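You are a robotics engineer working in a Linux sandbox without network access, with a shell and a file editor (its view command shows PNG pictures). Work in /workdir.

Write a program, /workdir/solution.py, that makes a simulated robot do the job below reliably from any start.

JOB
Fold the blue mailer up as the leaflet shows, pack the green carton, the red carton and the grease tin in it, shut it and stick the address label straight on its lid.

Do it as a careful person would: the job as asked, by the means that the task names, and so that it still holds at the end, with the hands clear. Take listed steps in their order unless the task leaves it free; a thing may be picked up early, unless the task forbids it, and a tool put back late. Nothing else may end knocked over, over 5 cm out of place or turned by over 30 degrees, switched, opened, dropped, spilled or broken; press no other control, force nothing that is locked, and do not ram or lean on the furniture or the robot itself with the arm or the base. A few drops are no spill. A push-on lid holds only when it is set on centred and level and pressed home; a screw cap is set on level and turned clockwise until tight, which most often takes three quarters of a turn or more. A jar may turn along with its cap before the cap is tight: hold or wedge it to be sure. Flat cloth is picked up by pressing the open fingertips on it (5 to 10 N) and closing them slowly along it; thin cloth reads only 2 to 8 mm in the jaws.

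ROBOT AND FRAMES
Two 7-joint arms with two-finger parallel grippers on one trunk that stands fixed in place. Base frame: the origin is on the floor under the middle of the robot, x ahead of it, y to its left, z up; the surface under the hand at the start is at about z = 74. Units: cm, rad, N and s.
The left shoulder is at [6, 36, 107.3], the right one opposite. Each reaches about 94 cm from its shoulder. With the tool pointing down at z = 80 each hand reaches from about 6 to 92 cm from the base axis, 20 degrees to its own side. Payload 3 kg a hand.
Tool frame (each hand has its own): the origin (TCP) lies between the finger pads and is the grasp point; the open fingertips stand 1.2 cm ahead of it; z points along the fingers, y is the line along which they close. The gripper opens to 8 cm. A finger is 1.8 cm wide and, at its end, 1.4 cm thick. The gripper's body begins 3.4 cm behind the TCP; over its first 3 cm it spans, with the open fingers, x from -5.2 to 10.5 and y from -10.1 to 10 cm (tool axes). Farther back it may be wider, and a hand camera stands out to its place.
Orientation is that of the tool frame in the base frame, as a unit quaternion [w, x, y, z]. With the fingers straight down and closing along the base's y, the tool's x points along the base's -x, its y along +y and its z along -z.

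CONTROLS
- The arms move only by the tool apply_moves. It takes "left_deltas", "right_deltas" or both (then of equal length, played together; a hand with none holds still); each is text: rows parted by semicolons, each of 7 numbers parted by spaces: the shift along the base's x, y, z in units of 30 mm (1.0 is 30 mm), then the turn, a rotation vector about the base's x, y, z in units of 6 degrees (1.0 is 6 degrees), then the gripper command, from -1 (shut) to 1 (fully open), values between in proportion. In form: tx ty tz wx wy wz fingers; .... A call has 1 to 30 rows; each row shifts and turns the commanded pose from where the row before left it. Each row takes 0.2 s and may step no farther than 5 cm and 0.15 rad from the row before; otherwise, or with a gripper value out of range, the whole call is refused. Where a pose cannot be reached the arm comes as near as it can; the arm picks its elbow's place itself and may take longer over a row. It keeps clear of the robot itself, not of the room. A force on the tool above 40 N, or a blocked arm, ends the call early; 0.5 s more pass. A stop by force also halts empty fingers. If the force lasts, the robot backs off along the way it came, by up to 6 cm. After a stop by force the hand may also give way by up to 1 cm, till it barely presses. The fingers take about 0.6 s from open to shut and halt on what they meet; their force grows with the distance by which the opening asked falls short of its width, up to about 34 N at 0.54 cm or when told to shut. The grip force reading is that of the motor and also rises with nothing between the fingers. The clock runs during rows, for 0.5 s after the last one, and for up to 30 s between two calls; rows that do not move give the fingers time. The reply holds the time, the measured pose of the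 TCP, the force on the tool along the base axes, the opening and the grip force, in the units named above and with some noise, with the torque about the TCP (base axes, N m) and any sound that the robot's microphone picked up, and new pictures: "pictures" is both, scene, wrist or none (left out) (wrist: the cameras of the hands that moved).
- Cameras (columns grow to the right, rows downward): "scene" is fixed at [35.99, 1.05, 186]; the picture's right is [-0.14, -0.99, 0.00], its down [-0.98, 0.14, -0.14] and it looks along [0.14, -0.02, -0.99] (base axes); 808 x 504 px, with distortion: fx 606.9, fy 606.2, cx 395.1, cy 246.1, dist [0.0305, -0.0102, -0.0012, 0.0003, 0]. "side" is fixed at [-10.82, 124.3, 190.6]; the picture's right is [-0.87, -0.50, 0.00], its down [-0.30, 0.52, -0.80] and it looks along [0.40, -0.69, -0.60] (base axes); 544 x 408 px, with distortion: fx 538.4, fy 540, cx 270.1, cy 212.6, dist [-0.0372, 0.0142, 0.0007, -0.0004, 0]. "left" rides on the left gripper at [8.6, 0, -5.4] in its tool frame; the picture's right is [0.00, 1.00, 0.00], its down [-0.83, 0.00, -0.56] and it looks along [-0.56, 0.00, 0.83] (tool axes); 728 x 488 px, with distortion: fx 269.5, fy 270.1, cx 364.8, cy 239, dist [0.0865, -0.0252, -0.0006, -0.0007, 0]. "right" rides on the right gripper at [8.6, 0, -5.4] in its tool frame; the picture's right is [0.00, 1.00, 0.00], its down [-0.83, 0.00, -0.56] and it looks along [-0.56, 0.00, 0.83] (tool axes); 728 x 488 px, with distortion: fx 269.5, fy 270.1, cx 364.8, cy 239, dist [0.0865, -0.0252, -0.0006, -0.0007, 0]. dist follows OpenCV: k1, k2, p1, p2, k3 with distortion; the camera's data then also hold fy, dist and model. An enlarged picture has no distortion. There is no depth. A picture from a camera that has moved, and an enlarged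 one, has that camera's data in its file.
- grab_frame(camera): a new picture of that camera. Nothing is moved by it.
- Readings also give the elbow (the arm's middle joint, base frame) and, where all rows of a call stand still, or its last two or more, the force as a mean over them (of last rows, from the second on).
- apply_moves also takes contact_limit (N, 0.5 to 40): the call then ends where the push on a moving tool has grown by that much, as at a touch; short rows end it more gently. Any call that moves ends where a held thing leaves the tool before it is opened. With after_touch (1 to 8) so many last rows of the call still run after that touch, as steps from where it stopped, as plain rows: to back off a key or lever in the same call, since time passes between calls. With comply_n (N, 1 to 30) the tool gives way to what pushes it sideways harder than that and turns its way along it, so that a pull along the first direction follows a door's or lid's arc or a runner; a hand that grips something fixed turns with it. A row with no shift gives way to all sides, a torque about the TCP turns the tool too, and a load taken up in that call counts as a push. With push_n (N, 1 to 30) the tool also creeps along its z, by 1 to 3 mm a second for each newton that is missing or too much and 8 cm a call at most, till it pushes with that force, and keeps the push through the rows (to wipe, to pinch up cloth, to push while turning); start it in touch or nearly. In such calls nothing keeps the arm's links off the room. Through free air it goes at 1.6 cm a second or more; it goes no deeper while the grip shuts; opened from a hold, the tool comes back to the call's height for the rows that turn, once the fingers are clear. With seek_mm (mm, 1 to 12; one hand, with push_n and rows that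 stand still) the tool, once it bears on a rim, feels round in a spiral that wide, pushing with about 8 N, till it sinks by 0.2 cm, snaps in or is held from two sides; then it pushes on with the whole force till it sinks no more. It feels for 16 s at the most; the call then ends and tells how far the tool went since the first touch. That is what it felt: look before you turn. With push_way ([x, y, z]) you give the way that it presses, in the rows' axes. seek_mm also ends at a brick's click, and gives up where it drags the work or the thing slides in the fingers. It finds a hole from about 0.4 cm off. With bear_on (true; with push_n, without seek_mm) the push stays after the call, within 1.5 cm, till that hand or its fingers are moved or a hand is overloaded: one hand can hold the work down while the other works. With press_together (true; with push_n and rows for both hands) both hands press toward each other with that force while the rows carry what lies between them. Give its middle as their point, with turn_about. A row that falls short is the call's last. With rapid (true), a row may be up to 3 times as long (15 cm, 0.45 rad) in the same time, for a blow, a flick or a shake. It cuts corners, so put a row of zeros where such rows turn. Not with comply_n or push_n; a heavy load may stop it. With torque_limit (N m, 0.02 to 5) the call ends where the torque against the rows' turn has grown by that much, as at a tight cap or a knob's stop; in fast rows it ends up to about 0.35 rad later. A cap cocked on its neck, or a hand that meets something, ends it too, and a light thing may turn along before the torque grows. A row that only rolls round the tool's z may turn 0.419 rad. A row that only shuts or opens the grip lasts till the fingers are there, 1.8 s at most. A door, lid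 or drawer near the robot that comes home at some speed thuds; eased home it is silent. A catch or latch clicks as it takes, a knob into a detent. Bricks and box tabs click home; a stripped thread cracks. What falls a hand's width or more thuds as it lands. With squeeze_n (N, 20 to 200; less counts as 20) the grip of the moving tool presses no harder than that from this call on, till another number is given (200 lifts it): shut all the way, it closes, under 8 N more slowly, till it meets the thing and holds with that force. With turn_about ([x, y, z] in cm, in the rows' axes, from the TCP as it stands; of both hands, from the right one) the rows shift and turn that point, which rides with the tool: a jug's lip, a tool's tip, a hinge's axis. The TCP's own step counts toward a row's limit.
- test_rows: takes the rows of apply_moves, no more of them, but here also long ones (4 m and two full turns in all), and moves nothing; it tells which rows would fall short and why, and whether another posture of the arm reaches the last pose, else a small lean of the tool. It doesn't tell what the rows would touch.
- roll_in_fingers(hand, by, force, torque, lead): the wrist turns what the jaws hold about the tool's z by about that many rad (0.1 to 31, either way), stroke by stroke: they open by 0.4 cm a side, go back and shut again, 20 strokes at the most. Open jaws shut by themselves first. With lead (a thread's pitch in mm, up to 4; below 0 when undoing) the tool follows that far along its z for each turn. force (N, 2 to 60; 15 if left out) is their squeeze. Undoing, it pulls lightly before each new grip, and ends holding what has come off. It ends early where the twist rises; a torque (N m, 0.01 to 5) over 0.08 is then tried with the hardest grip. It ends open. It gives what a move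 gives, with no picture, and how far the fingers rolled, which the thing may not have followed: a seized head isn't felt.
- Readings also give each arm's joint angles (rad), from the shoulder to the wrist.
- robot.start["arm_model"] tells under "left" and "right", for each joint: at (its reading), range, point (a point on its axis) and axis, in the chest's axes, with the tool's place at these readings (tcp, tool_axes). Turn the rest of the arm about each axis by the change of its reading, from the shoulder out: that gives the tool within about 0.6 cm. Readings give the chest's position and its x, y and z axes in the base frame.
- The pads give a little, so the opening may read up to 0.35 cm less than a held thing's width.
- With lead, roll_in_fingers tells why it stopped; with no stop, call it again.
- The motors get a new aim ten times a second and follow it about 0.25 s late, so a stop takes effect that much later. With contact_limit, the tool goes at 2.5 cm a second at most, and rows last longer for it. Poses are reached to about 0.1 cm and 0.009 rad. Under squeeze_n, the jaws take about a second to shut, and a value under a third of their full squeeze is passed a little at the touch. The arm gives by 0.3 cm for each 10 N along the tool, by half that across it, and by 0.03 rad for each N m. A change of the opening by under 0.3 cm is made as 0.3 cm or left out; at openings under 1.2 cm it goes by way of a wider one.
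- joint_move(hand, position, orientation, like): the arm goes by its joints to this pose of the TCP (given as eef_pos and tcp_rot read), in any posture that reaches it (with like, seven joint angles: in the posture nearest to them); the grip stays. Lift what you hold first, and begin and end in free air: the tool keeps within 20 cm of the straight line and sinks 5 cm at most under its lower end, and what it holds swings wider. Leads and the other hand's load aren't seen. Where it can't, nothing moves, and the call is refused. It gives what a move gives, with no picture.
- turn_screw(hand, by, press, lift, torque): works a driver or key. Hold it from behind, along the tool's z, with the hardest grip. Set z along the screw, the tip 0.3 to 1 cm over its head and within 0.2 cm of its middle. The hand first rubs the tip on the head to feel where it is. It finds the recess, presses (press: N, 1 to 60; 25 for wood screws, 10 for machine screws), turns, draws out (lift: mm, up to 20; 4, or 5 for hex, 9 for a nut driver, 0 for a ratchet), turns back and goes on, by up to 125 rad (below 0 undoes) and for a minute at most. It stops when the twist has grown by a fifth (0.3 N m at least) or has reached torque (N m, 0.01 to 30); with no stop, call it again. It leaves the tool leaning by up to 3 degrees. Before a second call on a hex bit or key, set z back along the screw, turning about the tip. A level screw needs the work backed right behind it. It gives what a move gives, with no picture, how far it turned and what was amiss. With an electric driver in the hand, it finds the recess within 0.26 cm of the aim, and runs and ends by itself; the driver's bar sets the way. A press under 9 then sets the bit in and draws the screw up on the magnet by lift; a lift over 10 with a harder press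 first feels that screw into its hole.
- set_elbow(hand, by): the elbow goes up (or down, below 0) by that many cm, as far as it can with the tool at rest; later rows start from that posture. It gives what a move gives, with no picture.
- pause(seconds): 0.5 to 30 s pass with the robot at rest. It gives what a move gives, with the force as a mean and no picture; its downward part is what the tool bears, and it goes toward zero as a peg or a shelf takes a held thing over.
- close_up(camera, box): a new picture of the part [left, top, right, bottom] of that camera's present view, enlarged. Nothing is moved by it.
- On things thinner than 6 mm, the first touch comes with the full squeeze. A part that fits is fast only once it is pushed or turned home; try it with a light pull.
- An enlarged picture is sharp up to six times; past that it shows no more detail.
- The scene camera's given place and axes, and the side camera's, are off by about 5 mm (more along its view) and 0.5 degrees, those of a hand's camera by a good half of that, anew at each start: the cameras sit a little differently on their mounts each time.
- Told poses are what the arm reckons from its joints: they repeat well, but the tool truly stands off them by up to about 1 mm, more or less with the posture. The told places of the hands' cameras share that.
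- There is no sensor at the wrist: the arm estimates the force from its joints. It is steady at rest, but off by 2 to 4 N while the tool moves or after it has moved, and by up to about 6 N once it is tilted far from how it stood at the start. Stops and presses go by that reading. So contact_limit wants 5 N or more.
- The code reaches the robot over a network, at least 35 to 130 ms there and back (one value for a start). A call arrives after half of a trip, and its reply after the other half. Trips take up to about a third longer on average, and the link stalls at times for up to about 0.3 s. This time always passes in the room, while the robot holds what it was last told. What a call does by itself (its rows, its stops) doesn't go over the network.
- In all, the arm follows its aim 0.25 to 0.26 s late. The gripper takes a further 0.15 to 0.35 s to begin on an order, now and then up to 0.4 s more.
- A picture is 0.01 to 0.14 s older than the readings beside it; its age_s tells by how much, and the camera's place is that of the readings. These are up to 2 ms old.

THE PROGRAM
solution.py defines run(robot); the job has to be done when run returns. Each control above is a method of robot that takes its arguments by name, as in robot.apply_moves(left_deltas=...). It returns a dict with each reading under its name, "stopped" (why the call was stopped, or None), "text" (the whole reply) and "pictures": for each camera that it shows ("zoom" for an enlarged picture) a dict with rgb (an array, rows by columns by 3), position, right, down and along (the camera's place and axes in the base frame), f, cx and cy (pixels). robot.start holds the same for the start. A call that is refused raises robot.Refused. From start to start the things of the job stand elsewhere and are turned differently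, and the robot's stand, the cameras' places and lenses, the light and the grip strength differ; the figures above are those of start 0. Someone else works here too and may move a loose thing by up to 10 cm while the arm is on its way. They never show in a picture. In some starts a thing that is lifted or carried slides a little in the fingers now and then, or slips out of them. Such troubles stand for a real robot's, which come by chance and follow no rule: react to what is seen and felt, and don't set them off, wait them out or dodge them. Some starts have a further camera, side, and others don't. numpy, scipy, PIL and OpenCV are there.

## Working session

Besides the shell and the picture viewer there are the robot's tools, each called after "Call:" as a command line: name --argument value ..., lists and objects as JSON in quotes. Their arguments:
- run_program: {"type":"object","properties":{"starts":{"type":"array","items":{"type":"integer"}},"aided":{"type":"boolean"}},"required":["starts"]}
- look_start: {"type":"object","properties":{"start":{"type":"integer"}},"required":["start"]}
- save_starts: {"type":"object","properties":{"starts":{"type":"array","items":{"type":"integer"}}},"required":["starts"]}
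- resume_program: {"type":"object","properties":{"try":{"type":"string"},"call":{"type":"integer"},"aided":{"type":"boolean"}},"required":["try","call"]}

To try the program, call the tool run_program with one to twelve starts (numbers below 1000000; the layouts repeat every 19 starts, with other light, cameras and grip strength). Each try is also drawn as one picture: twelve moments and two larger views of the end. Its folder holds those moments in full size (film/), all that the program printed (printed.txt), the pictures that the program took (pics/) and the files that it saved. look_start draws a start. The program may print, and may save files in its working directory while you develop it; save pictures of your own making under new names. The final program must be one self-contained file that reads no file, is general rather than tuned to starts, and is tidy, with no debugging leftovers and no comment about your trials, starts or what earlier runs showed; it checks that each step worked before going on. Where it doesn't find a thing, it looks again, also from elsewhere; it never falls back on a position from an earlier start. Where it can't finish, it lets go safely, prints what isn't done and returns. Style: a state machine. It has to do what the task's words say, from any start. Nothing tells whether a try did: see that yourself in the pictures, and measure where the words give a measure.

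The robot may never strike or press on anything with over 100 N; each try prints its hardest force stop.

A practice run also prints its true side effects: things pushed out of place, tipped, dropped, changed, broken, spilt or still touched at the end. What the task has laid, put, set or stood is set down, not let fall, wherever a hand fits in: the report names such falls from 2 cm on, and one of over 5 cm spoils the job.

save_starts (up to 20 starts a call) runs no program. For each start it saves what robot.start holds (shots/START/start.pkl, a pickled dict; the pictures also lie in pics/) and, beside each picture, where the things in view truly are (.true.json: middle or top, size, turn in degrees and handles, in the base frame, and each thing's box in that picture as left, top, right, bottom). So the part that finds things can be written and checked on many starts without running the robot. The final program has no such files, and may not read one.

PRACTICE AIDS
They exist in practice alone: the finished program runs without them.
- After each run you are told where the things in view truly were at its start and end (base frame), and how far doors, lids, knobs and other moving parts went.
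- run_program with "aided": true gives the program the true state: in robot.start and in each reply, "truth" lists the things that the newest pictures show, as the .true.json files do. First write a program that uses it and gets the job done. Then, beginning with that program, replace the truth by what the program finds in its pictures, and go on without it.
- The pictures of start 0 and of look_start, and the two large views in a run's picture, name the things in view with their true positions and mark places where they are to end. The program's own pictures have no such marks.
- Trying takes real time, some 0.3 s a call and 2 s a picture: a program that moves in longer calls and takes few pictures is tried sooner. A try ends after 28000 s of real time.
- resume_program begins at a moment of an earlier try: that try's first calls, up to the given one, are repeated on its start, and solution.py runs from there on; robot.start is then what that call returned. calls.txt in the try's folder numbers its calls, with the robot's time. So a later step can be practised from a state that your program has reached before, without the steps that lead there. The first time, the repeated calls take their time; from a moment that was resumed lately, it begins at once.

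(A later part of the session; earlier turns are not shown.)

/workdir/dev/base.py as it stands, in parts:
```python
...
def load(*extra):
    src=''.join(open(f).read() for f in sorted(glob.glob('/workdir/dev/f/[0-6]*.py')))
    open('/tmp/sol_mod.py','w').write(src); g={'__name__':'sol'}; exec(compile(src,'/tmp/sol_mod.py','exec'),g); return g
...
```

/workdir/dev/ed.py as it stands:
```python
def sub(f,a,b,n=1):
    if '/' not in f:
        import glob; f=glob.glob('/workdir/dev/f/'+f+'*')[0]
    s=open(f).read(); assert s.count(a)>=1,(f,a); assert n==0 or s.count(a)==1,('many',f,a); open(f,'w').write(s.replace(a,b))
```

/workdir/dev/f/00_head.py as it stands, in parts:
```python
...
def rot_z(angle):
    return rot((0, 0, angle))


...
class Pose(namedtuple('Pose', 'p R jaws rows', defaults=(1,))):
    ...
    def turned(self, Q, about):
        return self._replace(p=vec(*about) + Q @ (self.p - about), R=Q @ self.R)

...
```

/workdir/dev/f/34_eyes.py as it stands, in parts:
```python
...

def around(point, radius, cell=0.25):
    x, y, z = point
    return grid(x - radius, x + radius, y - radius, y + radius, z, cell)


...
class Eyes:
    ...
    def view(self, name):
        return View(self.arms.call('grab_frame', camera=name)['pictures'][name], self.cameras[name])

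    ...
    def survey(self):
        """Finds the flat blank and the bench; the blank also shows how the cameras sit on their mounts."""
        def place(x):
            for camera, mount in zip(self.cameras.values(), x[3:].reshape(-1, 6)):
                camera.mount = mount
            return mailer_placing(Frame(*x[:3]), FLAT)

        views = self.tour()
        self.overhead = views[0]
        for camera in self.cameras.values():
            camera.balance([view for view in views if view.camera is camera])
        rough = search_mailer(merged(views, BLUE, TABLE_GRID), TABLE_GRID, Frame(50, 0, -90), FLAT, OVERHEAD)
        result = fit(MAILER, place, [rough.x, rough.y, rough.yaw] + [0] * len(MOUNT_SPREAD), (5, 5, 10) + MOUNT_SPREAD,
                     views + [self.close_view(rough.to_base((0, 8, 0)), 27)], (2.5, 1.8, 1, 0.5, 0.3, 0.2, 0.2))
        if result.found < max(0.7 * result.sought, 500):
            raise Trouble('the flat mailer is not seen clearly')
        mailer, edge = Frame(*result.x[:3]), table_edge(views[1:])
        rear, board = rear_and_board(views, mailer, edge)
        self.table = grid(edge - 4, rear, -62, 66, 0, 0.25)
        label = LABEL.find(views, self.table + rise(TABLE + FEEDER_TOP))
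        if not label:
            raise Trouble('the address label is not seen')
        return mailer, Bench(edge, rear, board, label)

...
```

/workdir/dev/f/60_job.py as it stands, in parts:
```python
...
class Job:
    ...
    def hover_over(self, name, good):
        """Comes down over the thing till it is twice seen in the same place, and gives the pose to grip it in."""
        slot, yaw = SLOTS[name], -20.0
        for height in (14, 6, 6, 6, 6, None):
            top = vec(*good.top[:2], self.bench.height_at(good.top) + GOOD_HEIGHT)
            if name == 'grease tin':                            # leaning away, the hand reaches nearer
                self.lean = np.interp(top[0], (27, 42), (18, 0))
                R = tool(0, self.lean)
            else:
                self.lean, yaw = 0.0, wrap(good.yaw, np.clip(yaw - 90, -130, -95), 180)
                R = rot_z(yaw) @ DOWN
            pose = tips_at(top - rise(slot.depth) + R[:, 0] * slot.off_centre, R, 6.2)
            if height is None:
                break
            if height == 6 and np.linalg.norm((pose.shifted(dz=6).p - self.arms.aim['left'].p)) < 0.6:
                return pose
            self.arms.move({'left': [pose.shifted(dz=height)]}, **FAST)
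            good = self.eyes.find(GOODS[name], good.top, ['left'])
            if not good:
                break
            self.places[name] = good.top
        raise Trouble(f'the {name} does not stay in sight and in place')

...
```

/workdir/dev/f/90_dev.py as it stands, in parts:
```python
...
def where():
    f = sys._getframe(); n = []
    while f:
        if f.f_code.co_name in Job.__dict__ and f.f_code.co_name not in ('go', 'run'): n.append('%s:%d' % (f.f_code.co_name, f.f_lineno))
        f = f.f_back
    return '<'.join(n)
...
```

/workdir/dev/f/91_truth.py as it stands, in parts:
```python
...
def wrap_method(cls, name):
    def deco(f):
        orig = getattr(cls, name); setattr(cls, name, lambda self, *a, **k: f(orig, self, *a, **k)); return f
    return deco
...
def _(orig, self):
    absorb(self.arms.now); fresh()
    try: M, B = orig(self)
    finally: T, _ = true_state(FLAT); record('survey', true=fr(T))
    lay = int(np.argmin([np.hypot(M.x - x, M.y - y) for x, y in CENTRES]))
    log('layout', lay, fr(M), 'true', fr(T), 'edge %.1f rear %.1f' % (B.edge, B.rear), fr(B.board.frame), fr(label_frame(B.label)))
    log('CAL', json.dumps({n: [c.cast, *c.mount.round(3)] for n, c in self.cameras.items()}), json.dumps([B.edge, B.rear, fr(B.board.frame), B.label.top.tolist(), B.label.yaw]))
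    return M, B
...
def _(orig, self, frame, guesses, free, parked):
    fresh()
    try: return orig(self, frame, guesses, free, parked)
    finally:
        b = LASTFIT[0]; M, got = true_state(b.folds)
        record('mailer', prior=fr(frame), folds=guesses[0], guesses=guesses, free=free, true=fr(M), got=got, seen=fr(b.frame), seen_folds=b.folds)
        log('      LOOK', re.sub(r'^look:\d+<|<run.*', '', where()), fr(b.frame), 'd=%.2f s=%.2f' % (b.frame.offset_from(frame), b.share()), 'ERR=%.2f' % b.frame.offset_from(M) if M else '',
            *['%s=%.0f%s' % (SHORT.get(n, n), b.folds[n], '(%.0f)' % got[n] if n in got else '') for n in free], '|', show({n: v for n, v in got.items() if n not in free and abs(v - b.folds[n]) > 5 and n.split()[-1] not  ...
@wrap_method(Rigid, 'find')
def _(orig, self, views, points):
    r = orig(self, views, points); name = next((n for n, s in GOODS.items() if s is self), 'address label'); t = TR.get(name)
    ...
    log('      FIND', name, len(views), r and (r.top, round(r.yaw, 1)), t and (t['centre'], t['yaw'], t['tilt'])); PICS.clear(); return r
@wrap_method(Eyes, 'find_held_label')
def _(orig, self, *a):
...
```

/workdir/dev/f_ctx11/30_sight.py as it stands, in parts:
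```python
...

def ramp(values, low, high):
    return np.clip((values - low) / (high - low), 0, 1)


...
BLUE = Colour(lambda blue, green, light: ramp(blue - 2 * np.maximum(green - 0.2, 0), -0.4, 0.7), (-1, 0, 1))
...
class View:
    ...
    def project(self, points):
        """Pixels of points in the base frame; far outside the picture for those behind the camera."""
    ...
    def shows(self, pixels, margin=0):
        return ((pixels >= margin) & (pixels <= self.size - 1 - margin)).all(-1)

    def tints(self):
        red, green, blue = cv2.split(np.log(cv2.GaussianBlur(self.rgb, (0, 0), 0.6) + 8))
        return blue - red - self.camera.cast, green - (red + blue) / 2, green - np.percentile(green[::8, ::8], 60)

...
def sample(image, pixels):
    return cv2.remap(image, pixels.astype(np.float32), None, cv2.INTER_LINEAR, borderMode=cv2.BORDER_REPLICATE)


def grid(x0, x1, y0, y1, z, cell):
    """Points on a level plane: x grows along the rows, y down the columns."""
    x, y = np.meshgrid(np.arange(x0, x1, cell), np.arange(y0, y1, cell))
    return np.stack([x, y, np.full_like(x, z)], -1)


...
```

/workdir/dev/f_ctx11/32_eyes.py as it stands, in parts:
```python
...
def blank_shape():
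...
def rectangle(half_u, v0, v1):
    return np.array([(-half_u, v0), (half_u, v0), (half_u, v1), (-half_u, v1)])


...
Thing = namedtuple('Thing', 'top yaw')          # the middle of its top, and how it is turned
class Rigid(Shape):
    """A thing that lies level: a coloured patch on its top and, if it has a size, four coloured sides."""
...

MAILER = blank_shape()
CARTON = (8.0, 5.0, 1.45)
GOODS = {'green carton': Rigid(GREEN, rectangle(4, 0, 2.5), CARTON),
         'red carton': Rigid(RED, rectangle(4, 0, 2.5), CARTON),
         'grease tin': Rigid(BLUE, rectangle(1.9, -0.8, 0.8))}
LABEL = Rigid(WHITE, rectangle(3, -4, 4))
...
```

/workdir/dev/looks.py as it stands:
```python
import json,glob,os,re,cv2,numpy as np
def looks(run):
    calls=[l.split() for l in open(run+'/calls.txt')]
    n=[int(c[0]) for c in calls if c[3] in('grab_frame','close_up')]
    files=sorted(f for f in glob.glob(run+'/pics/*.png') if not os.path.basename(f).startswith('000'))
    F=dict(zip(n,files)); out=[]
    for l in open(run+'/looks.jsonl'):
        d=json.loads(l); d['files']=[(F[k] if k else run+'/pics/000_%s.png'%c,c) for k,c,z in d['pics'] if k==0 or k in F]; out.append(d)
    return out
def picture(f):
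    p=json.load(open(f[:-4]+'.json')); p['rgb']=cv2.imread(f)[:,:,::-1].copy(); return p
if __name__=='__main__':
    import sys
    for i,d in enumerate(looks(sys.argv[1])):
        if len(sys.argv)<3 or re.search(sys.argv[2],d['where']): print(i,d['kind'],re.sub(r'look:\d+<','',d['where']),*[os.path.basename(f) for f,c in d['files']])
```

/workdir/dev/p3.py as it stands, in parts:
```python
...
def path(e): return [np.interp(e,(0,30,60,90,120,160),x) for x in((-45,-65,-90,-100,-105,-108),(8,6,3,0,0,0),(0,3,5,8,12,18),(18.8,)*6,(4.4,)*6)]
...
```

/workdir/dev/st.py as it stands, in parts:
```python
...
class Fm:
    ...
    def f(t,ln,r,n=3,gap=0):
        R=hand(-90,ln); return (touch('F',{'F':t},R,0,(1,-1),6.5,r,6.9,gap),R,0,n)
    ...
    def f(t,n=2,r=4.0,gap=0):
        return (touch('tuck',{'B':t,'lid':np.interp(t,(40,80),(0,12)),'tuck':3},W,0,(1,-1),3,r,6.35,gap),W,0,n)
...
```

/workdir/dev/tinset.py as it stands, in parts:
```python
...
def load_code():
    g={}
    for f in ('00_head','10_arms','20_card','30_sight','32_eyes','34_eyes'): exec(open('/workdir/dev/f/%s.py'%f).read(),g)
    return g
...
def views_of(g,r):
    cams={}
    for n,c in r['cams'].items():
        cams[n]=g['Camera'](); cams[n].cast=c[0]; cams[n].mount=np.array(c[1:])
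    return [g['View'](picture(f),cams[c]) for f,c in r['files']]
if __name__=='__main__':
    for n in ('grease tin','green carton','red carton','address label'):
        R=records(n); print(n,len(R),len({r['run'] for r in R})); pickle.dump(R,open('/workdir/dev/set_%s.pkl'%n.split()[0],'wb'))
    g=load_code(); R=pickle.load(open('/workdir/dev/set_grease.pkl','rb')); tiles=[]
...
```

View /workdir/v/m1.png

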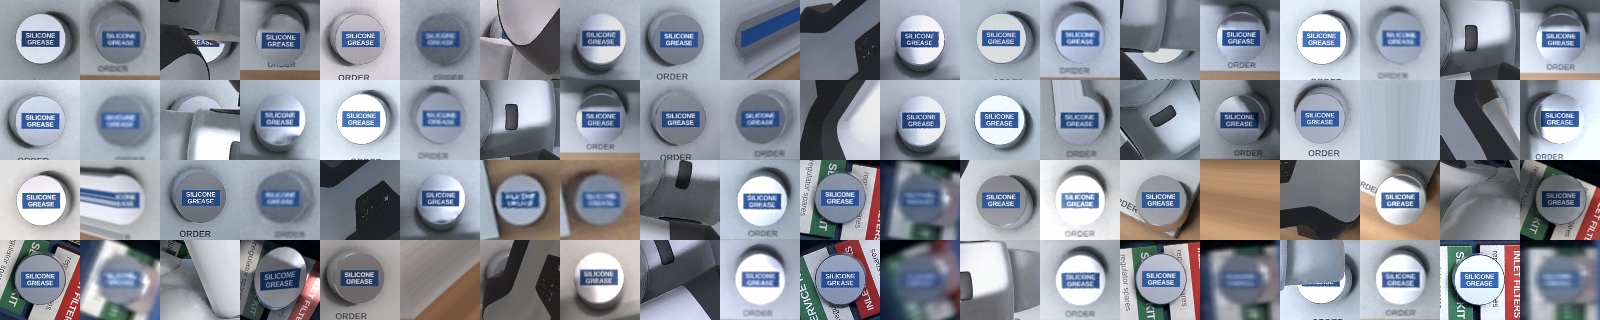

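```bash
cd /workdir; cat > dev/t15.py <<'E'
import sys,time; sys.path.insert(0,'/workdir/dev')
from tinset import *
g=load_code(); globals().update(g)
R=pickle.load(open('/workdir/dev/set_grease.pkl','rb'))
def scores(view, points, eps=.04, txt=.5):
    cell = points[0, 1, 0] - points[0, 0, 0]
    spots = cell*(np.moveaxis(np.mgrid[-9:10,-9:10][::-1],0,-1))
    lid = np.float32(np.linalg.norm(spots,axis=-1)<2.3); lid/=lid.sum()
    pixels=view.project(points)
    blue,green=(sample(t,pixels) for t in view.tints()[:2])
    def mean(im,w=lid): return cv2.filter2D(im,-1,w)
    spread=np.sqrt(np.maximum(mean(blue**2+ 4*green**2)-mean(blue)**2-4*mean(green)**2,0)+eps**2)
    out=[]
    for yaw in range(0,180,10):
        a=np.abs(turned(spots,-yaw))
        pat=ramp((a-(1.9,.85)).max(-1),.2,-.2)-txt*ramp((a-(1.45,.62)).max(-1),.2,-.2)
        pat=pat-(pat*lid).sum(); pat=pat*lid/np.sqrt((pat**2*lid).sum())
        out.append(mean(blue,pat)/spread)
    out=np.array(out); return out.max(0)*view.shows(pixels,4), out.argmax(0)*10, mean(blue)
if __name__=='__main__':
  for r in R:
    c=np.array(r['t']['centre'])+(0,0,.8); B=r['B']
    P=grid(B[0]-4,B[1],-62,66,r['near'][2],.25) if r['whole'] else around(r['near'],16)
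    row=[]
    for v in views_of(g,r):
        S,Y,M=scores(v,P); d=np.linalg.norm(P[...,:2]-c[:2],axis=-1)
        t=np.where(d<2,S,0); f=np.where(d>=2,S,0); i=np.unravel_index(t.argmax(),t.shape); j=np.unravel_index(f.argmax(),t.shape)
        row.append('%.2f(%.1f m%.1f)/%.2f(m%.1f)'%(t.max(),d[i] if t.max()>.5 else 0,M[i],f.max(),M[j]))
    print(r['run'],*row)
E
python3 dev/t15.py | awk 'NR%2==0 || NF>4' | cut -c1-170
```

```text
096_start20 0.76(0.2 m0.3)/0.50(m-0.1) 0.87(0.1 m0.3)/0.49(m-0.1) 0.67(0.4 m0.2)/0.53(m-1.1)
096_start20 0.62(0.3 m0.2)/0.50(m-0.1) 0.81(0.1 m0.2)/0.64(m-0.1)
096_start20 0.30(0.0 m0.1)/0.51(m0.1) 0.78(0.2 m0.3)/0.64(m-0.0)
096_start20 0.77(0.4 m0.3)/0.74(m0.2) 0.86(1.6 m0.3)/0.73(m0.3) 0.80(1.4 m0.3)/0.74(m0.3)
096_start23 0.78(0.1 m0.3)/0.66(m-0.0) 0.86(0.1 m0.3)/0.49(m-0.1) 0.44(0.0 m0.6)/0.65(m0.4)
096_start23 0.76(0.1 m0.3)/0.56(m-0.1) 0.81(0.2 m0.1)/0.78(m-0.2)
096_start23 0.22(0.0 m0.1)/0.58(m-0.2) 0.74(0.2 m0.2)/0.58(m-0.2)
096_start23 0.75(0.1 m0.3)/0.77(m0.1) 0.76(1.4 m0.3)/0.72(m0.4) 0.83(1.6 m0.2)/0.69(m0.5)
096_start24 0.76(0.1 m0.3)/0.76(m-0.5) 0.00(0.0 m-0.4)/0.50(m-0.1) 0.59(1.9 m0.5)/0.69(m-0.3)
096_start24 0.66(0.3 m0.3)/0.80(m0.1) 0.79(0.1 m0.1)/0.51(m-0.5)
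096_start24 0.33(0.0 m0.1)/0.80(m0.1) 0.79(0.3 m0.2)/0.53(m-0.1)
096_start24 0.75(0.4 m0.4)/0.79(m0.2) 0.81(1.3 m0.3)/0.66(m0.4) 0.77(1.7 m0.2)/0.75(m0.4)
096_start28 0.82(0.2 m0.2)/0.50(m-0.0) 0.82(0.2 m0.3)/0.71(m-0.3) 0.67(0.6 m0.1)/0.72(m-0.3)
096_start28 0.55(0.3 m0.1)/0.54(m-0.0) 0.77(0.3 m0.1)/0.62(m-0.1)
096_start28 0.40(0.0 m0.0)/0.70(m-0.1) 0.76(0.2 m0.3)/0.51(m-0.1)
096_start28 0.77(0.4 m0.3)/0.70(m0.3) 0.84(1.4 m0.3)/0.69(m0.5) 0.77(1.4 m0.2)/0.72(m0.4)
096_start29 0.82(0.2 m0.1)/0.53(m-0.2) 0.83(0.3 m0.2)/0.50(m-0.1) 0.69(0.7 m0.2)/0.67(m-0.3)
096_start29 0.41(0.0 m0.1)/0.79(m-0.2) 0.84(0.0 m0.1)/0.57(m-0.1)
096_start29 0.34(0.0 m0.0)/0.54(m-0.0) 0.76(0.1 m0.2)/0.51(m-0.1)
096_start29 0.77(0.2 m0.2)/0.79(m0.3) 0.82(1.6 m0.3)/0.72(m0.4) 0.77(1.4 m0.2)/0.71(m0.4)
096_start31 0.72(0.3 m0.3)/0.56(m-0.1) 0.84(0.1 m0.3)/0.49(m-0.1) 0.50(1.3 m0.6)/0.59(m0.5)
096_start31 0.63(0.1 m0.2)/0.52(m-0.1) 0.80(0.1 m0.1)/0.54(m-0.9)
096_start31 0.36(0.0 m0.0)/0.68(m-0.2) 0.77(0.1 m0.2)/0.60(m-0.2)
096_start31 0.78(0.2 m0.2)/0.80(m0.1) 0.69(1.8 m0.3)/0.80(m0.5) 0.84(1.5 m0.3)/0.68(m0.4)
104_start29 0.80(0.2 m0.1)/0.52(m-0.1) 0.84(0.2 m0.2)/0.50(m-0.1) 0.70(0.2 m0.2)/0.67(m-0.3)
104_start29 0.38(0.0 m0.1)/0.77(m-0.2) 0.86(0.0 m0.1)/0.57(m-0.1)
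104_start29 0.32(0.0 m0.1)/0.53(m-0.0) 0.76(0.3 m0.2)/0.50(m-0.1)
104_start29 0.82(0.2 m0.3)/0.76(m0.4) 0.84(1.6 m0.3)/0.69(m0.5) 0.82(1.4 m0.2)/0.70(m0.4)
104_start32 0.75(0.1 m0.3)/0.79(m0.3) 0.83(0.2 m0.3)/0.49(m-0.1) 0.41(0.0 m0.6)/0.59(m-0.7)
104_start32 0.08(0.0 m0.1)/0.74(m0.2) 0.81(0.2 m0.1)/0.57(m-0.2)
104_start32 0.26(0.0 m0.0)/0.76(m0.2) 0.79(0.2 m0.2)/0.86(m0.2)
104_start32 0.78(0.1 m0.3)/0.82(m0.2) 0.78(1.5 m0.3)/0.68(m0.5) 0.83(1.5 m0.2)/0.73(m0.4)
104_start33 0.81(0.2 m0.2)/0.56(m-0.1) 0.80(0.2 m0.3)/0.50(m-0.1) 0.60(0.2 m0.2)/0.58(m-0.3)
104_start33 0.19(0.0 m0.1)/0.51(m-0.0) 0.78(0.1 m0.2)/0.53(m-0.1)
104_start33 0.15(0.0 m0.1)/0.53(m-0.0) 0.76(0.2 m0.3)/0.50(m-0.1)
104_start33 0.80(0.2 m0.3)/0.81(m0.2) 0.84(1.6 m0.3)/0.69(m0.4) 0.77(1.4 m0.2)/0.73(m0.4)
104_start34 0.81(0.0 m0.3)/0.56(m-0.6) 0.00(0.0 m-0.2)/0.75(m-0.2) 0.50(0.5 m0.1)/0.75(m-0.2)
104_start34 0.75(0.3 m0.3)/0.60(m-1.0) 0.83(0.2 m0.1)/0.56(m-0.1)
104_start34 0.43(0.0 m0.1)/0.53(m-0.1) 0.76(0.2 m0.2)/0.57(m-0.1)
104_start34 0.78(0.3 m0.4)/0.71(m0.2) 0.79(1.4 m0.3)/0.65(m0.4) 0.81(1.3 m0.2)/0.72(m0.3)
105_start19 0.78(0.1 m0.3)/0.74(m-0.5) 0.73(0.1 m0.2)/0.49(m-0.1) 0.70(0.6 m0.2)/0.77(m0.3)
105_start19 0.36(0.0 m0.1)/0.73(m-0.2) 0.77(0.3 m0.2)/0.80(m-0.2)
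105_start21 0.80(0.2 m0.3)/0.64(m0.3) 0.88(0.2 m0.3)/0.49(m-0.1) 0.66(2.0 m0.5)/0.74(m0.4)
105_start21 0.56(0.3 m0.2)/0.64(m0.4) 0.79(0.3 m0.1)/0.76(m-0.3)
105_start21 0.13(0.0 m0.1)/0.64(m0.4) 0.75(0.1 m0.2)/0.74(m-0.0)
105_start21 0.00(0.0 m-0.4)/0.64(m0.3) 0.73(1.5 m-0.1)/0.65(m-0.1) 0.14(0.0 m0.1)/0.73(m0.4)
105_start21 0.87(0.4 m0.3)/0.81(m-0.2) 0.85(0.8 m0.2)/0.76(m0.4) 0.40(0.0 m0.2)/0.73(m0.4) 0.78(0.5 m0.2)/0.63(m-0.8) 0.21(0.0 m0.8)/0.52(m0.6)
105_start22 0.84(0.1 m0.2)/0.53(m-0.0) 0.47(0.0 m0.2)/0.82(m-0.3) 0.67(0.6 m0.1)/0.75(m-0.3)
105_start22 0.22(0.0 m0.1)/0.53(m0.0) 0.82(0.2 m0.1)/0.57(m0.0)
105_start22 0.28(0.0 m0.1)/0.53(m-0.0) 0.73(0.3 m0.3)/0.60(m-0.1)
105_start22 0.77(0.1 m0.4)/0.75(m0.2) 0.83(1.6 m0.3)/0.69(m0.4) 0.76(1.1 m0.2)/0.68(m0.4)
105_start25 0.83(0.1 m0.3)/0.67(m-0.1) 0.00(0.0 m-0.5)/0.44(m-0.5) 0.55(1.9 m0.5)/0.68(m0.4)
105_start25 0.78(0.2 m0.3)/0.58(m0.1) 0.80(0.2 m0.2)/0.53(m-1.0)
105_start25 0.42(0.0 m0.1)/0.60(m-0.1) 0.81(0.3 m0.3)/0.53(m-0.1)
105_start25 0.84(0.1 m0.3)/0.70(m-0.1) 0.00(0.0 m-0.4)/0.37(m-0.4) 0.54(2.0 m0.6)/0.69(m0.4)
105_start25 0.75(0.2 m0.3)/0.55(m0.0) 0.81(0.0 m0.2)/0.61(m-0.3)
105_start25 0.46(0.0 m0.1)/0.59(m0.0) 0.75(0.2 m0.3)/0.76(m-0.1)
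105_start25 0.75(0.5 m0.4)/0.76(m0.2) 0.83(1.4 m0.3)/0.68(m0.5) 0.74(1.6 m0.2)/0.70(m0.4)
105_start25 0.12(0.0 m0.1)/0.71(m0.4) 0.80(0.2 m0.3)/0.54(m0.6)
105_start25 0.31(0.0 m0.1)/0.52(m0.7) 0.59(1.7 m0.5)/0.61(m0.5)
105_start25 0.81(0.1 m0.4)/0.76(m0.3) 0.82(0.4 m0.3)/0.70(m0.5) 0.72(0.2 m0.2)/0.72(m0.4)
105_start25 0.09(0.0 m0.1)/0.68(m0.2) 0.78(0.2 m0.3)/0.54(m1.1)
105_start25 0.32(0.0 m0.1)/0.51(m0.7) 0.58(2.0 m0.5)/0.56(m1.3)
105_start25 0.73(0.2 m0.4)/0.76(m0.2) 0.83(0.1 m0.3)/0.69(m0.5) 0.73(0.3 m0.2)/0.73(m0.4)
105_start26 0.83(0.2 m0.3)/0.65(m-0.2) 0.00(0.0 m-0.5)/0.50(m-0.1) 0.68(0.9 m0.1)/0.66(m0.4)
105_start26 0.77(0.4 m0.3)/0.57(m-0.0) 0.72(0.4 m0.2)/0.71(m-0.2)
105_start26 0.28(0.0 m0.1)/0.57(m-0.1) 0.73(0.4 m0.2)/0.60(m-0.8)
105_start35 0.83(0.1 m0.3)/0.54(m-0.0) 0.44(0.0 m0.2)/0.49(m-0.1) 0.61(0.7 m0.2)/0.73(m0.3)
105_start35 0.13(0.0 m0.0)/0.65(m-0.1) 0.77(0.2 m0.1)/0.65(m-0.1)
105_start35 0.30(0.0 m0.1)/0.54(m-0.0) 0.75(0.2 m0.2)/0.54(m-0.2)
105_start35 0.83(0.2 m0.4)/0.81(m0.1) 0.73(1.4 m0.3)/0.71(m0.4) 0.78(1.6 m0.2)/0.71(m0.4)
105_start36 0.81(0.1 m0.2)/0.68(m-0.1) 0.00(0.0 m-0.5)/0.50(m-0.1) 0.70(0.5 m0.2)/0.75(m0.3)
105_start36 0.28(0.0 m0.1)/0.76(m-0.2) 0.81(0.2 m0.2)/0.55(m-0.1)
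105_start36 0.32(0.0 m0.1)/0.53(m-0.0) 0.75(0.1 m0.3)/0.53(m0.0)
105_start36 0.80(0.1 m0.3)/0.69(m0.0) 0.83(1.5 m0.3)/0.67(m0.5) 0.78(1.3 m0.2)/0.71(m0.3)
105_start37 0.81(0.2 m0.2)/0.78(m0.2) 0.86(0.2 m0.2)/0.49(m-0.1) 0.67(0.4 m0.2)/0.71(m-0.9)
105_start37 0.49(0.0 m0.1)/0.75(m0.2) 0.80(0.1 m0.2)/0.55(m-0.1)
105_start37 0.49(0.0 m0.0)/0.75(m0.2) 0.79(0.1 m0.3)/0.52(m-0.1)
105_start37 0.82(0.2 m0.2)/0.75(m0.2) 0.78(1.7 m0.3)/0.64(m0.3) 0.77(1.3 m0.2)/0.67(m0.4)
```

```bash
cd /workdir; cat > dev/t15.py <<'E'
import sys,time; sys.path.insert(0,'/workdir/dev')
from tinset import *
g=load_code(); globals().update(g)
R=pickle.load(open('/workdir/dev/set_grease.pkl','rb'))
def scores(view, points):
    spots = around((0,0,0),3)[...,:2]+.125
    spots = grid(-3,3.1,-3,3.1,0,.25)[...,:2]
    pixels=view.project(points)
    blue,green=(sample(t,pixels) for t in view.tints()[:2])
    out=[];C=[]
    def mean(im,u0,u1,v0,v1):
        w=ramp(np.max([u0-u,u-u1,v0-v,v-v1],0),.125,-.125); return cv2.filter2D(im,-1,w/w.sum())
    tinted=np.abs(green)
    for yaw in range(0,180,15):
        u,v=np.moveaxis(turned(spots,-yaw),-1,0)
        patch=np.array([mean(blue,*b) for b in ((-1.8,-.9,-.75,.75),(-.9,.9,-.75,.75),(.9,1.8,-.75,.75))])
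        lid=np.array([mean(blue,*b) for b in ((-1.5,0,1.1,1.9),(0,1.5,1.1,1.9),(-1.5,0,-1.9,-1.1),(0,1.5,-1.9,-1.1),(2.1,2.5,-.6,.6),(-2.5,-2.1,-.6,.6))])
        c=patch.min(0)-lid.max(0)-np.maximum(-.1-lid[:4].min(0),0)-np.maximum(mean(tinted,-1.6,1.6,-1.7,1.7)-.1,0)*2
        out.append(c)
    out=np.array(out); return np.where(view.shows(pixels,4),out.max(0),-1), out.argmax(0)*15
if __name__=='__main__':
  A=[]
  for r in R:
    c=np.array(r['t']['centre'])+(0,0,.8); B=r['B']; near=(*r['near'][:2],c[2])
    P=grid(B[0]-4,B[1],-62,66,r['near'][2],.25) if r['whole'] else around(near,16)
    row=[];T=[];F=[]
    for v in views_of(g,r):
        S,Y=scores(v,P); d=np.linalg.norm(P[...,:2]-c[:2],axis=-1)
        t=np.where(d<2,S,-1); f=np.where(d>=2,S,-1); i=np.unravel_index(t.argmax(),t.shape)
        row.append('%.2f(%.1f)/%.2f'%(t.max(),d[i] if t.max()>.1 else 0,f.max())); T.append((t.max(),d[i])); F.append(f.max())
    A.append((*max(T),max(F)))
    if max(T)[0]<.3 or max(F)>.1 or max(T)[1]>.45: print(r['run'],*row)
  A=np.array(A); print(np.percentile(A,[0,5,25,50,75,95,100],axis=0).round(2).T)
E
time python3 dev/t15.py | cut -c1-170
```

```text
096_start20 0.27(0.3)/0.11 0.24(0.1)/0.09 0.25(0.1)/0.04
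096_start23 0.41(0.1)/0.24 0.09(0.0)/0.03 0.20(0.2)/0.08
096_start24 0.23(0.1)/0.06 0.16(0.2)/0.02 0.20(0.1)/0.04
096_start29 0.39(0.2)/0.07 0.20(0.1)/0.10 0.18(0.3)/0.05
096_start31 0.01(0.0)/0.09 0.28(0.1)/0.05
104_start29 0.02(0.0)/0.04 0.29(0.0)/0.01
104_start32 0.30(0.2)/0.08 0.07(0.0)/0.04 0.24(0.2)/0.10
104_start33 0.35(0.2)/0.17 0.21(0.2)/0.02 0.21(0.2)/0.05
105_start19 0.02(0.0)/0.03 0.25(0.3)/0.00
105_start21 -1.00(0.0)/0.01 -0.00(0.0)/0.00 -0.13(0.0)/0.09
105_start21 0.35(0.4)/0.09 0.29(0.8)/0.11 -0.03(0.0)/0.12 0.27(0.5)/0.13 0.00(0.0)/0.03
105_start22 0.28(0.2)/0.08 0.21(0.2)/0.02 0.22(0.4)/0.06
105_start25 0.00(0.0)/0.11 0.38(0.2)/0.08
105_start26 0.01(0.0)/0.03 0.25(0.4)/0.04
105_start35 0.01(0.0)/0.05 0.28(0.1)/0.07
105_start35 0.41(0.1)/0.17 0.10(0.1)/0.02 0.19(0.2)/0.03
105_start36 0.33(0.1)/0.14 0.18(0.1)/0.07 0.27(0.2)/0.06
105_start37 0.08(0.0)/0.02 0.29(0.2)/0.01
105_start37 0.01(0.0)/0.07 0.30(0.3)/0.04
105_start37 0.40(0.1)/0.18 0.16(0.2)/0.08 0.19(0.2)/0.06
[[-0.    0.27  0.33  0.37  0.42  0.48  0.58]
 [ 0.03  0.08  0.12  0.18  0.24  0.35  1.37]
 [ 0.01  0.02  0.03  0.05  0.08  0.14  0.24]]
real	0m30.187s
user	0m29.928s
sys	0m0.447s
```

```bash
cd /workdir; cat > dev/t16.py <<'E'
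from t15 import *
tiles=[]
for n in ('grease','green','red'):
  for r in pickle.load(open('/workdir/dev/set_%s.pkl'%n,'rb')):
    t=r['truth'].get('grease tin'); c=np.array(t['centre'] if t else (0,0,0))+(0,0,.8); B=r['B']
    if not t: continue
    P=grid(B[0]-4,B[1],-62,66,r['near'][2],.25) if r['whole'] else around((*r['near'][:2],c[2]),16)
    for v in views_of(g,r):
        S,Y=scores(v,P); d=np.linalg.norm(P[...,:2]-c[:2],axis=-1); f=np.where(d>=2.5,S,-1); i=np.unravel_index(f.argmax(),f.shape)
        if f.max()>.12:
            Q=around((0,0,0),5,.07)@rot_z(Y[i]).T+P[i]; im=sample(v.rgb,v.project(Q))[::-1].astype('uint8').copy()
            cv2.putText(im,'%.2f'%f.max(),(2,14),0,.5,(255,255,0),1); tiles.append(im)
tiles+=[tiles[0]*0]*(-len(tiles)%10)
cv2.imwrite('/workdir/v/m1.png',np.vstack([np.hstack(tiles[i:i+10]) for i in range(0,len(tiles),10)])[:,:,::-1])
E
cd dev; python3 t16.py
```

```text
(no output)
```

View /workdir/v/m1.png

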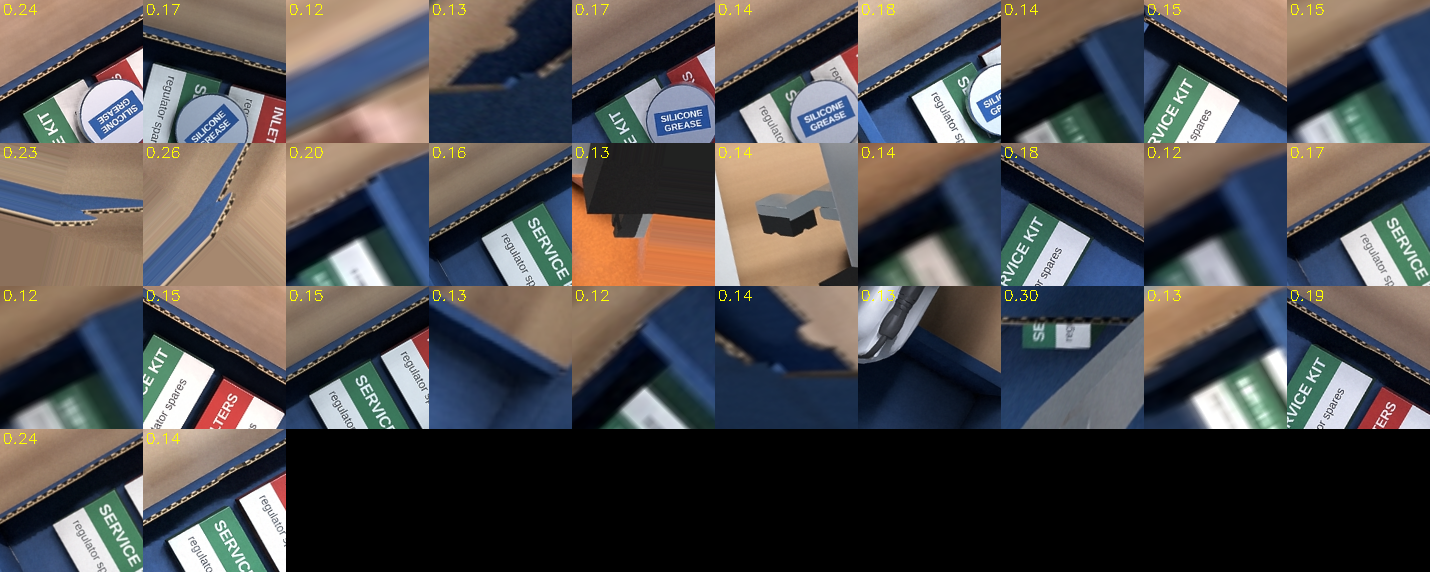

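```bash
cd /workdir/dev; cat > t17.py <<'E'
from t15 import *
A=[]
for r in R:
    c=np.array(r['t']['centre'])+(0,0,.8)
    for v in views_of(g,r):
        P=around(c,4); S,Y=scores(v,P); i=np.unravel_index(S.argmax(),S.shape)
        if S.max()<.2: continue
        T=v.tints()
        def m(k,u0,u1,v0,v1): return sample(T[k],v.project(grid(u0,u1,v0,v1,0,.05)@rot_z(Y[i]).T+P[i])).mean()
        lid=[m(0,*b) for b in ((-1.5,0,1.1,1.9),(0,1.5,1.1,1.9),(-1.5,0,-1.9,-1.1),(0,1.5,-1.9,-1.1))]
        A.append((min(lid),max(lid),np.ptp(lid),m(2,-1.8,1.8,-.75,.75),m(2,-.9,.9,-.75,.75)-(m(2,-1.8,-1.5,-.75,.75)+m(2,1.5,1.8,-.75,.75))/2,m(1,-1.6,1.6,-1.7,1.7)))
np.set_printoptions(suppress=True); print(np.percentile(A,[0,2,25,50,75,98,100],axis=0).round(2).T)
E
python3 t17.py
```

```text
[[-0.1  -0.1  -0.02  0.07  0.1   0.24  0.31]
 [-0.09 -0.08  0.06  0.09  0.13  0.91  1.08]
 [ 0.    0.    0.01  0.02  0.06  0.81  1.05]
 [-1.43 -1.18 -0.21 -0.11 -0.03  0.15  0.2 ]
 [-0.57  0.04  0.19  0.26  0.34  0.58  0.84]
 [-0.08 -0.05 -0.03 -0.02 -0.01  0.    0.02]]
```

```bash
cd /workdir; python3 - <<'E'
import sys; sys.path.insert(0,'dev')
from ed import sub
sub('32','''MAILER = blank_shape()''','''class Tin:
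    """The grease tin, told by a patch on its top that is bluer than the plain grey lid on all its sides."""

    PATCH = [(u0, u0 + width, -0.75, 0.75) for u0, width in ((-1.8, 0.9), (-0.9, 1.8), (0.9, 0.9))]
    BESIDE = [(u0, u0 + 1.5, v0, v0 + 0.8) for u0 in (-1.5, 0) for v0 in (-1.9, 1.1)]
    BEYOND = [(u0, u0 + 0.4, -0.6, 0.6) for u0 in (-2.5, 2.1)]

    def find(self, views, points):
        best, thing = 0.17, None
        for view in views:
            pixels = view.project(points)
            tints = [sample(tint, pixels) for tint in view.tints()]
            for yaw in range(0, 180, 15):
                scores = self.likeness(*tints, yaw) * view.shows(pixels, 4)
                if scores.max() > best:
                    best, thing = scores.max(), Thing(points.reshape(-1, 3)[scores.argmax()], yaw)
        return thing

    def likeness(self, blue, green, light, yaw):
        def means(image, boxes):
            masks = [ramp(np.max([u0 - u, u - u1, v0 - v, v - v1], 0), CELL / 2, -CELL / 2) for u0, u1, v0, v1 in boxes]
            return np.array([cv2.filter2D(image, -1, mask / mask.sum()) for mask in masks])

        u, v = np.moveaxis(turned(grid(-3, 3 + CELL, -3, 3 + CELL, 0, CELL)[..., :2], -yaw), -1, 0)
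        lid, whole = means(blue, self.BESIDE), [(-1.6, 1.6, -1.7, 1.7)]
        contrast = means(blue, self.PATCH).min(0) - np.maximum(lid.max(0), means(blue, self.BEYOND).max(0))
        faults = (np.ptp(lid, axis=0) - 0.15, -0.15 - lid.min(0), 2 * means(np.abs(green), whole)[0] - 0.2,
                  -0.8 - means(light, whole)[0])
        return contrast - np.maximum(faults, 0).sum(0)


MAILER = blank_shape()''')
sub('32',"'grease tin': Rigid(BLUE, rectangle(1.9, -0.8, 0.8))}","'grease tin': Tin()}")
sub('30',"def ramp(values","CELL = 0.25         # of the plans in which small things are sought\n\n\ndef ramp(values")
sub('34',"def around(point, radius, cell=0.25):","def around(point, radius, cell=CELL):")
sub('34',"-62, 66, 0, 0.25)","-62, 66, 0, CELL)")
sub('60',"self.eyes.find(GOODS[name], good.top, ['left'])","self.eyes.find(GOODS[name], top, ['left'])")
sub('91',"@wrap_method(Rigid, 'find')\ndef _(orig","def _find(orig")
sub('91',"@wrap_method(Eyes, 'find_held_label')","wrap_method(Rigid, 'find')(_find); wrap_method(Tin, 'find')(_find)\n@wrap_method(Eyes, 'find_held_label')")
E
cat > dev/t18.py <<'E'
import sys,time; sys.path.insert(0,'/workdir/dev')
from tinset import *
g=load_code(); globals().update(g)
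for n,name in (('grease','grease tin'),('green','green carton'),('red','red carton')):
  E=[]
  for r in pickle.load(open('/workdir/dev/set_%s.pkl'%n,'rb')):
    c=np.array(r['t']['centre'])+(0,0,.8); B=r['B']
    P=grid(B[0]-4,B[1],-62,66,r['near'][2],.25) if r['whole'] else around(r['near'] if len(r['files'])>2 else (*r['near'][:2],c[2]),16)
    V=views_of(g,r); t=GOODS[name].find(V,P); e=t and np.linalg.norm((t.top-c)[:2])
    if t: E.append(e)
    if not t or e>.42: print(name,r['run'],len(V),t and t.top.round(1),c,r['t']['tilt'],np.round(r['near'],1))
    if n!='grease':
        tt=r['truth'].get('grease tin'); t=GOODS['grease tin'].find(V,P)
        if t and (not tt or np.linalg.norm((t.top-tt['centre'])[:2])>2.2): print('  false tin?',r['run'],t.top.round(1),tt and tt['centre'])
  print(name,np.percentile(E,[50,90,100]).round(2))
E
time python3 dev/t18.py
```

```text
grease tin 096_start23 3 [57.9  0.3 76.5] [57.6  0.  77.5] 0 [57.6 -0.2 76.5]
grease tin 105_start21 3 None [49.3 18.7 75.6] 0 [66.7 26.2 76.5]
grease tin 105_start25 3 [57.2  0.2 76.5] [56.7  0.1 77.5] 0 [56.7 -0.  76.5]
grease tin [0.19 0.33 0.48]
green carton [0.13 0.24 0.37]
red carton 096_start28 3 [58.7  5.3 76.3] [58.6  2.8 75.9] 0 [58.5  2.7 76.5]
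red carton 096_start29 3 [58.4  5.4 76.1] [58.5  3.  75.9] 0 [58.7  2.9 76.5]
red carton 104_start29 3 [58.6  5.3 76.3] [58.7  2.9 75.9] 0 [58.8  2.7 76.5]
red carton 104_start33 3 [58.5  5.5 76.3] [58.6  3.  75.9] 0 [58.5  2.9 76.5]
red carton 104_start34 3 None [50.8 14.6 75.6] 0 [55.9 34.4 76.3]
  false tin? 104_start34 [62.6 -1.5 75.6] [56.4, 42.1, 75.6]
red carton 105_start19 3 [57.3  5.2 76. ] [57.5  2.7 75.9] 0 [57.5  2.7 76.5]
red carton 105_start25 3 [57.5  5.4 76.5] [57.7  3.  75.9] 0 [57.6  2.8 76.5]
red carton 105_start35 3 [60.6 35.8 76.3] [58.2 36.7 76.4] 0 [58.4 36.9 76.4]
red carton 105_start36 3 [57.7  5.4 76.2] [57.7  2.8 75.9] 0 [57.7  2.8 76.5]
red carton [0.11 1.55 2.59]
real	1m55.057s
user	1m54.661s
sys	0m0.536s
```

```bash
cd /workdir; awk '/== take_label/{f=1} f' runs/105_start25/log.txt | grep -v '^STATE\|withdraw\|LOOK\|straigh\|joint_m' | cut -c1-150 | head -36; grep -B9 -A26 -m1 'force on the tool' runs/105_start19/log.txt | grep -v '^STATE' | cut -c1-190;  grep -B6 -A16 -m1 'slipped' runs/105_start22/log.txt | grep -v '^STATE' | cut -c1-190
```

```text
== take_label call 375
      FIND address label 3 (array([ 63.23, -23.8 ,  81.64]), np.float64(-120.9)) ([63.2, -23.8, 81.5], -121.0, 0)
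#379 t=696 take_label:1697 | r e0.05 F1,2,-2 o2.97 el29,-23 
      FIND address label 2 (array([ 63.24, -23.59,  81.53]), np.float64(-121.1)) ([63.2, -23.8, 81.5], -121.0, 0)
#382 t=698 take_label:1699 | r e0.07 F0,1,0 o2.97 el20,-23 
      FIND address label 2 (array([ 63.13, -23.6 ,  81.56]), np.float64(-120.8)) ([63.2, -23.8, 81.5], -121.0, 0)
#385 t=704 take_label:1701 | r e0.12 F0,-1,-2 o0.00 el22,-22 
TROUBLE the label is not in the right hand
== recover call 385
#391 t=715 stand_back:1245 | l e0.02 F-1,1,2 o6.50 el12,37 | r e0.09 F1,0,-3 o1.99 el12,-37 
== take_label call 394
      FIND address label 3 (array([ 64.94, -24.74,  81.65]), np.float64(-120.0)) ([64.9, -24.8, 81.5], -120.0, 0)
#398 t=719 take_label:1697 | r e0.10 F1,4,0 o3.00 el31,-28 
      FIND address label 2 (array([ 64.92, -24.58,  81.74]), np.float64(-120.1)) ([64.9, -24.8, 81.5], -120.0, 0)
#401 t=724 take_label:1699 | r e0.09 F0,-1,-2 o3.00 el25,-58 
      FIND address label 2 (array([ 64.81, -24.68,  81.74]), np.float64(-120.1)) ([64.9, -24.8, 81.5], -120.0, 0)
#404 t=730 take_label:1701 | r e0.31 F-6,0,-1 o0.90 el26,-59 
TROUBLE the label is not in the right hand
== recover call 404
#410 t=743 stand_back:1245 | l e0.02 F0,1,0 o6.50 el12,37 | r e0.05 F0,2,-4 o2.86 el12,-36 
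== take_label call 413
      FIND address label 3 (array([ 65.29, -24.86,  81.65]), np.float64(-120.5)) ([65.3, -24.9, 81.5], -121.0, 0)
#417 t=747 take_label:1697 | r e0.07 F1,2,-1 o2.86 el32,-29 
      FIND address label 2 (array([ 65.31, -24.77,  81.92]), np.float64(-119.7)) ([65.3, -24.9, 81.5], -121.0, 0)
#420 t=750 take_label:1699 | r e0.13 F-1,0,-1 o2.86 el23,-31 
      FIND address label 2 (array([ 65.19, -24.62,  81.6 ]), np.float64(-120.7)) ([65.3, -24.9, 81.5], -121.0, 0)
#423 t=756 take_label:1701 | r e0.36 F-6,-3,7 o0.03 el25,-30 
#424 t=759 take_label:1705 | r e0.01 F-2,-1,-2 o0.03 el23,-32 
== stick_label call 424
#425 t=762 approach:1253 | r e0.09 F-1,-2,-1 o0.03 el20,-25 
#429 t=766 stick_label:1724 | l e0.05 F0,2,-1 o2.44 el31,23 
      HELD [0.79 0.16 0.78 4.33] (array([0.16, 0.18, 4.47]), -87.0, 40)
#431 t=768 stick_label:1727 | l e0.06 F-1,1,1 o2.44 el31,22 
#432 t=769 approach:1253 | r e0.08 F-2,-3,-1 o0.03 el21,-24 
#436 t=772 stick_label:1729 | r e0.07 F-2,-3,-1 o0.03 el22,-24 
#437 t=774 stick_label:1731 | r e0.10 F-3,-4,-1 o0.03 el23,-23 
#132 t=328 pause 
#133 t=331 fold_ears:1465 | r e0.05 F1,-2,0 o8.00 el18,-22 
      LOOK fold_ears:1466<side_wall:1430 [58.58, 13.06, -90.05] d=0.29 s=0.53 ERR=0.22 RB=84 RF=79 | 
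#137 t=335 get_under_side:1478 | l e0.04 F1,0,0 o0.27 el20,27 | r e0.07 F1,0,-2 o0.00 el19,-29 
#138 t=337 get_under_side:1479 | r e0.09 F2,-6,0 o0.00 el26,-23 
#139 t=340 get_under_side:1480 | l e0.09 F1,-2,5 o0.27 el23,25 | r e0.04 F0,-2,0 o0.00 el25,-22 
#140 t=347 side_wall:1432 | r e0.10 F1,-2,1 o7.06 el25,-20 
#141 t=352 lock_side:1490 | r e0.09 F1,-1,2 o5.34 el28,-20 
#142 t=356 lock_side:1492 | r e0.11 F1,1,2 o2.15 el28,-20 
#143 t=358 lock_side:1493 | r e0.31 F0,-1,1 o0.90 el28,-21 stopped in row 3 (left hand): the force on the tool passed its limit at 40 N (the readings are 
TROUBLE stopped in row 3 (left hand): the force on the tool passed its limit at 40 N (the readings are from after the stop); the commanded pose is now the measured one
== recover call 143
#144 t=359 withdraw:1786 | l e3.97 F2,1,1 o0.27 el23,25 stopped in row 3 (left hand): the force on the tool changed by as much as was asked; the comman
#145 t=361 withdraw:1796 | l e0.01 F2,1,1 o2.26 el23,25 | r e0.02 F0,-2,0 o2.92 el28,-21 
#146 t=362 withdraw:1796 | l e0.02 F1,-1,1 o2.26 el20,27 | r e0.06 F1,-1,0 o2.92 el27,-22 
#147 t=364 withdraw:1796 | l e0.07 F2,-1,0 o2.26 el10,38 | r e0.04 F1,-1,0 o2.92 el18,-30 
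#148 t=368 withdraw:1799 | l e0.04 F0,0,-1 o2.26 el12,38 | r e0.10 F1,0,0 o2.92 el12,-37 
#149 t=369 stand_back:1245 | l e0.02 F1,-1,-1 o2.26 el12,38 | r e0.04 F1,0,0 o2.92 el12,-37 
      LOOK stand_back:1247<recover:1775 [58.42, 12.99, -90.18] d=0.20 s=0.80 ERR=0.15 Ro=90 Rt=88 Ri=87 RF=90 RB=90 F=89 B=89 lid=0(1) | 
== side_wall call 152
#153 t=373 approach:1253 | l e0.10 F3,2,0 o3.98 el17,30 
      LOOK approach:1254<take_front_wall:1269<side_wall:1424 [58.45, 12.98, -90.15] d=0.04 s=0.62 ERR=0.13 | 
#157 t=377 take_front_wall:1270 | l e0.09 F1,-1,2 o0.27 el23,25 
#158 t=379 carry:1295 | l e0.07 F0,-1,0 o0.27 el22,25 
#159 t=380 carry:1298 | l e0.06 F0,-1,0 o0.27 el22,25 
#160 t=382 carry:1301 | l e0.08 F2,0,0 o0.27 el23,25 
#161 t=383 carry:1306 | l e0.06 F2,0,0 o0.27 el23,25 
      LOOK side_wall:1426 [58.46, 13.04, -90.15] d=0.08 s=0.64 ERR=0.10 | 
#165 t=389 side_wall:1437 | r e0.04 F1,0,0 o6.98 el27,-21  heard: click, click
#166 t=395 lock_side:1490 | r e0.09 F0,-2,0 o5.38 el29,-20 
#167 t=398 lock_side:1492 | r e0.05 F-1,-2,-1 o2.22 el29,-20 
#168 t=400 lock_side:1493 | r e0.18 F0,-5,-1 o0.94 el29,-21 
#169 t=401 lock_side:1495 | r e0.04 F0,-1,-1 o0.94 el29,-21 
#170 t=406 lock_side:1498 | r e0.17 F1,-1,4 o1.25 el38,-33 
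#39 t=83 approach:1253 | l e0.06 F1,0,2 o3.98 el11,30 
      LOOK approach:1254<take_front_wall:1269<back_wall:1379 [46.45, 2.97, -90.13] d=0.02 s=0.83 ERR=0.10 | 
#43 t=88 take_front_wall:1270 | l e0.03 F0,-2,2 o0.29 el22,29 
#44 t=91 start_back_crease:1403 | r e0.04 F0,1,-2 o0.00 el27,-29 
#45 t=97 start_back_crease:1404 | r e0.51 F-2,1,11 o0.00 el32,-27 
REFUSED the mailer has slipped out of the left hand
TROUBLE the mailer has slipped out of the left hand
== recover call 46
#47 t=102 withdraw:1796 | l e0.02 F0,0,0 o2.00 el21,30 | r e0.15 F-2,4,1 o1.95 el32,-27 
#48 t=103 withdraw:1796 | l e0.07 F0,-1,-1 o2.00 el19,31 | r e0.15 F0,0,-2 o2.00 el31,-29 
#49 t=106 withdraw:1796 | l e0.08 F1,-1,1 o2.00 el9,35 | r e0.13 F-1,0,0 o2.00 el27,-34 
#50 t=109 withdraw:1799 | l e0.09 F1,0,1 o2.00 el12,37 | r e0.12 F2,0,-4 o2.00 el12,-36 
#51 t=110 stand_back:1245 | l e0.08 F0,0,2 o2.00 el12,37 | r e0.02 F0,1,-4 o2.00 el12,-36 
      LOOK stand_back:1247<recover:1775 [46.56, 2.18, -90.77] d=0.91 s=0.90 ERR=0.15 floor=4 B=4 lid=-0 F=87 | 
== square_up call 54
== back_wall call 54
#55 t=113 approach:1253 | l e0.15 F1,1,3 o4.00 el11,30 
      LOOK approach:1254<take_front_wall:1269<back_wall:1379 [46.55, 2.16, -90.68] d=0.04 s=0.78 ERR=0.19 | 
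#59 t=117 take_front_wall:1270 | l e0.08 F1,0,2 o0.27 el21,27 
```

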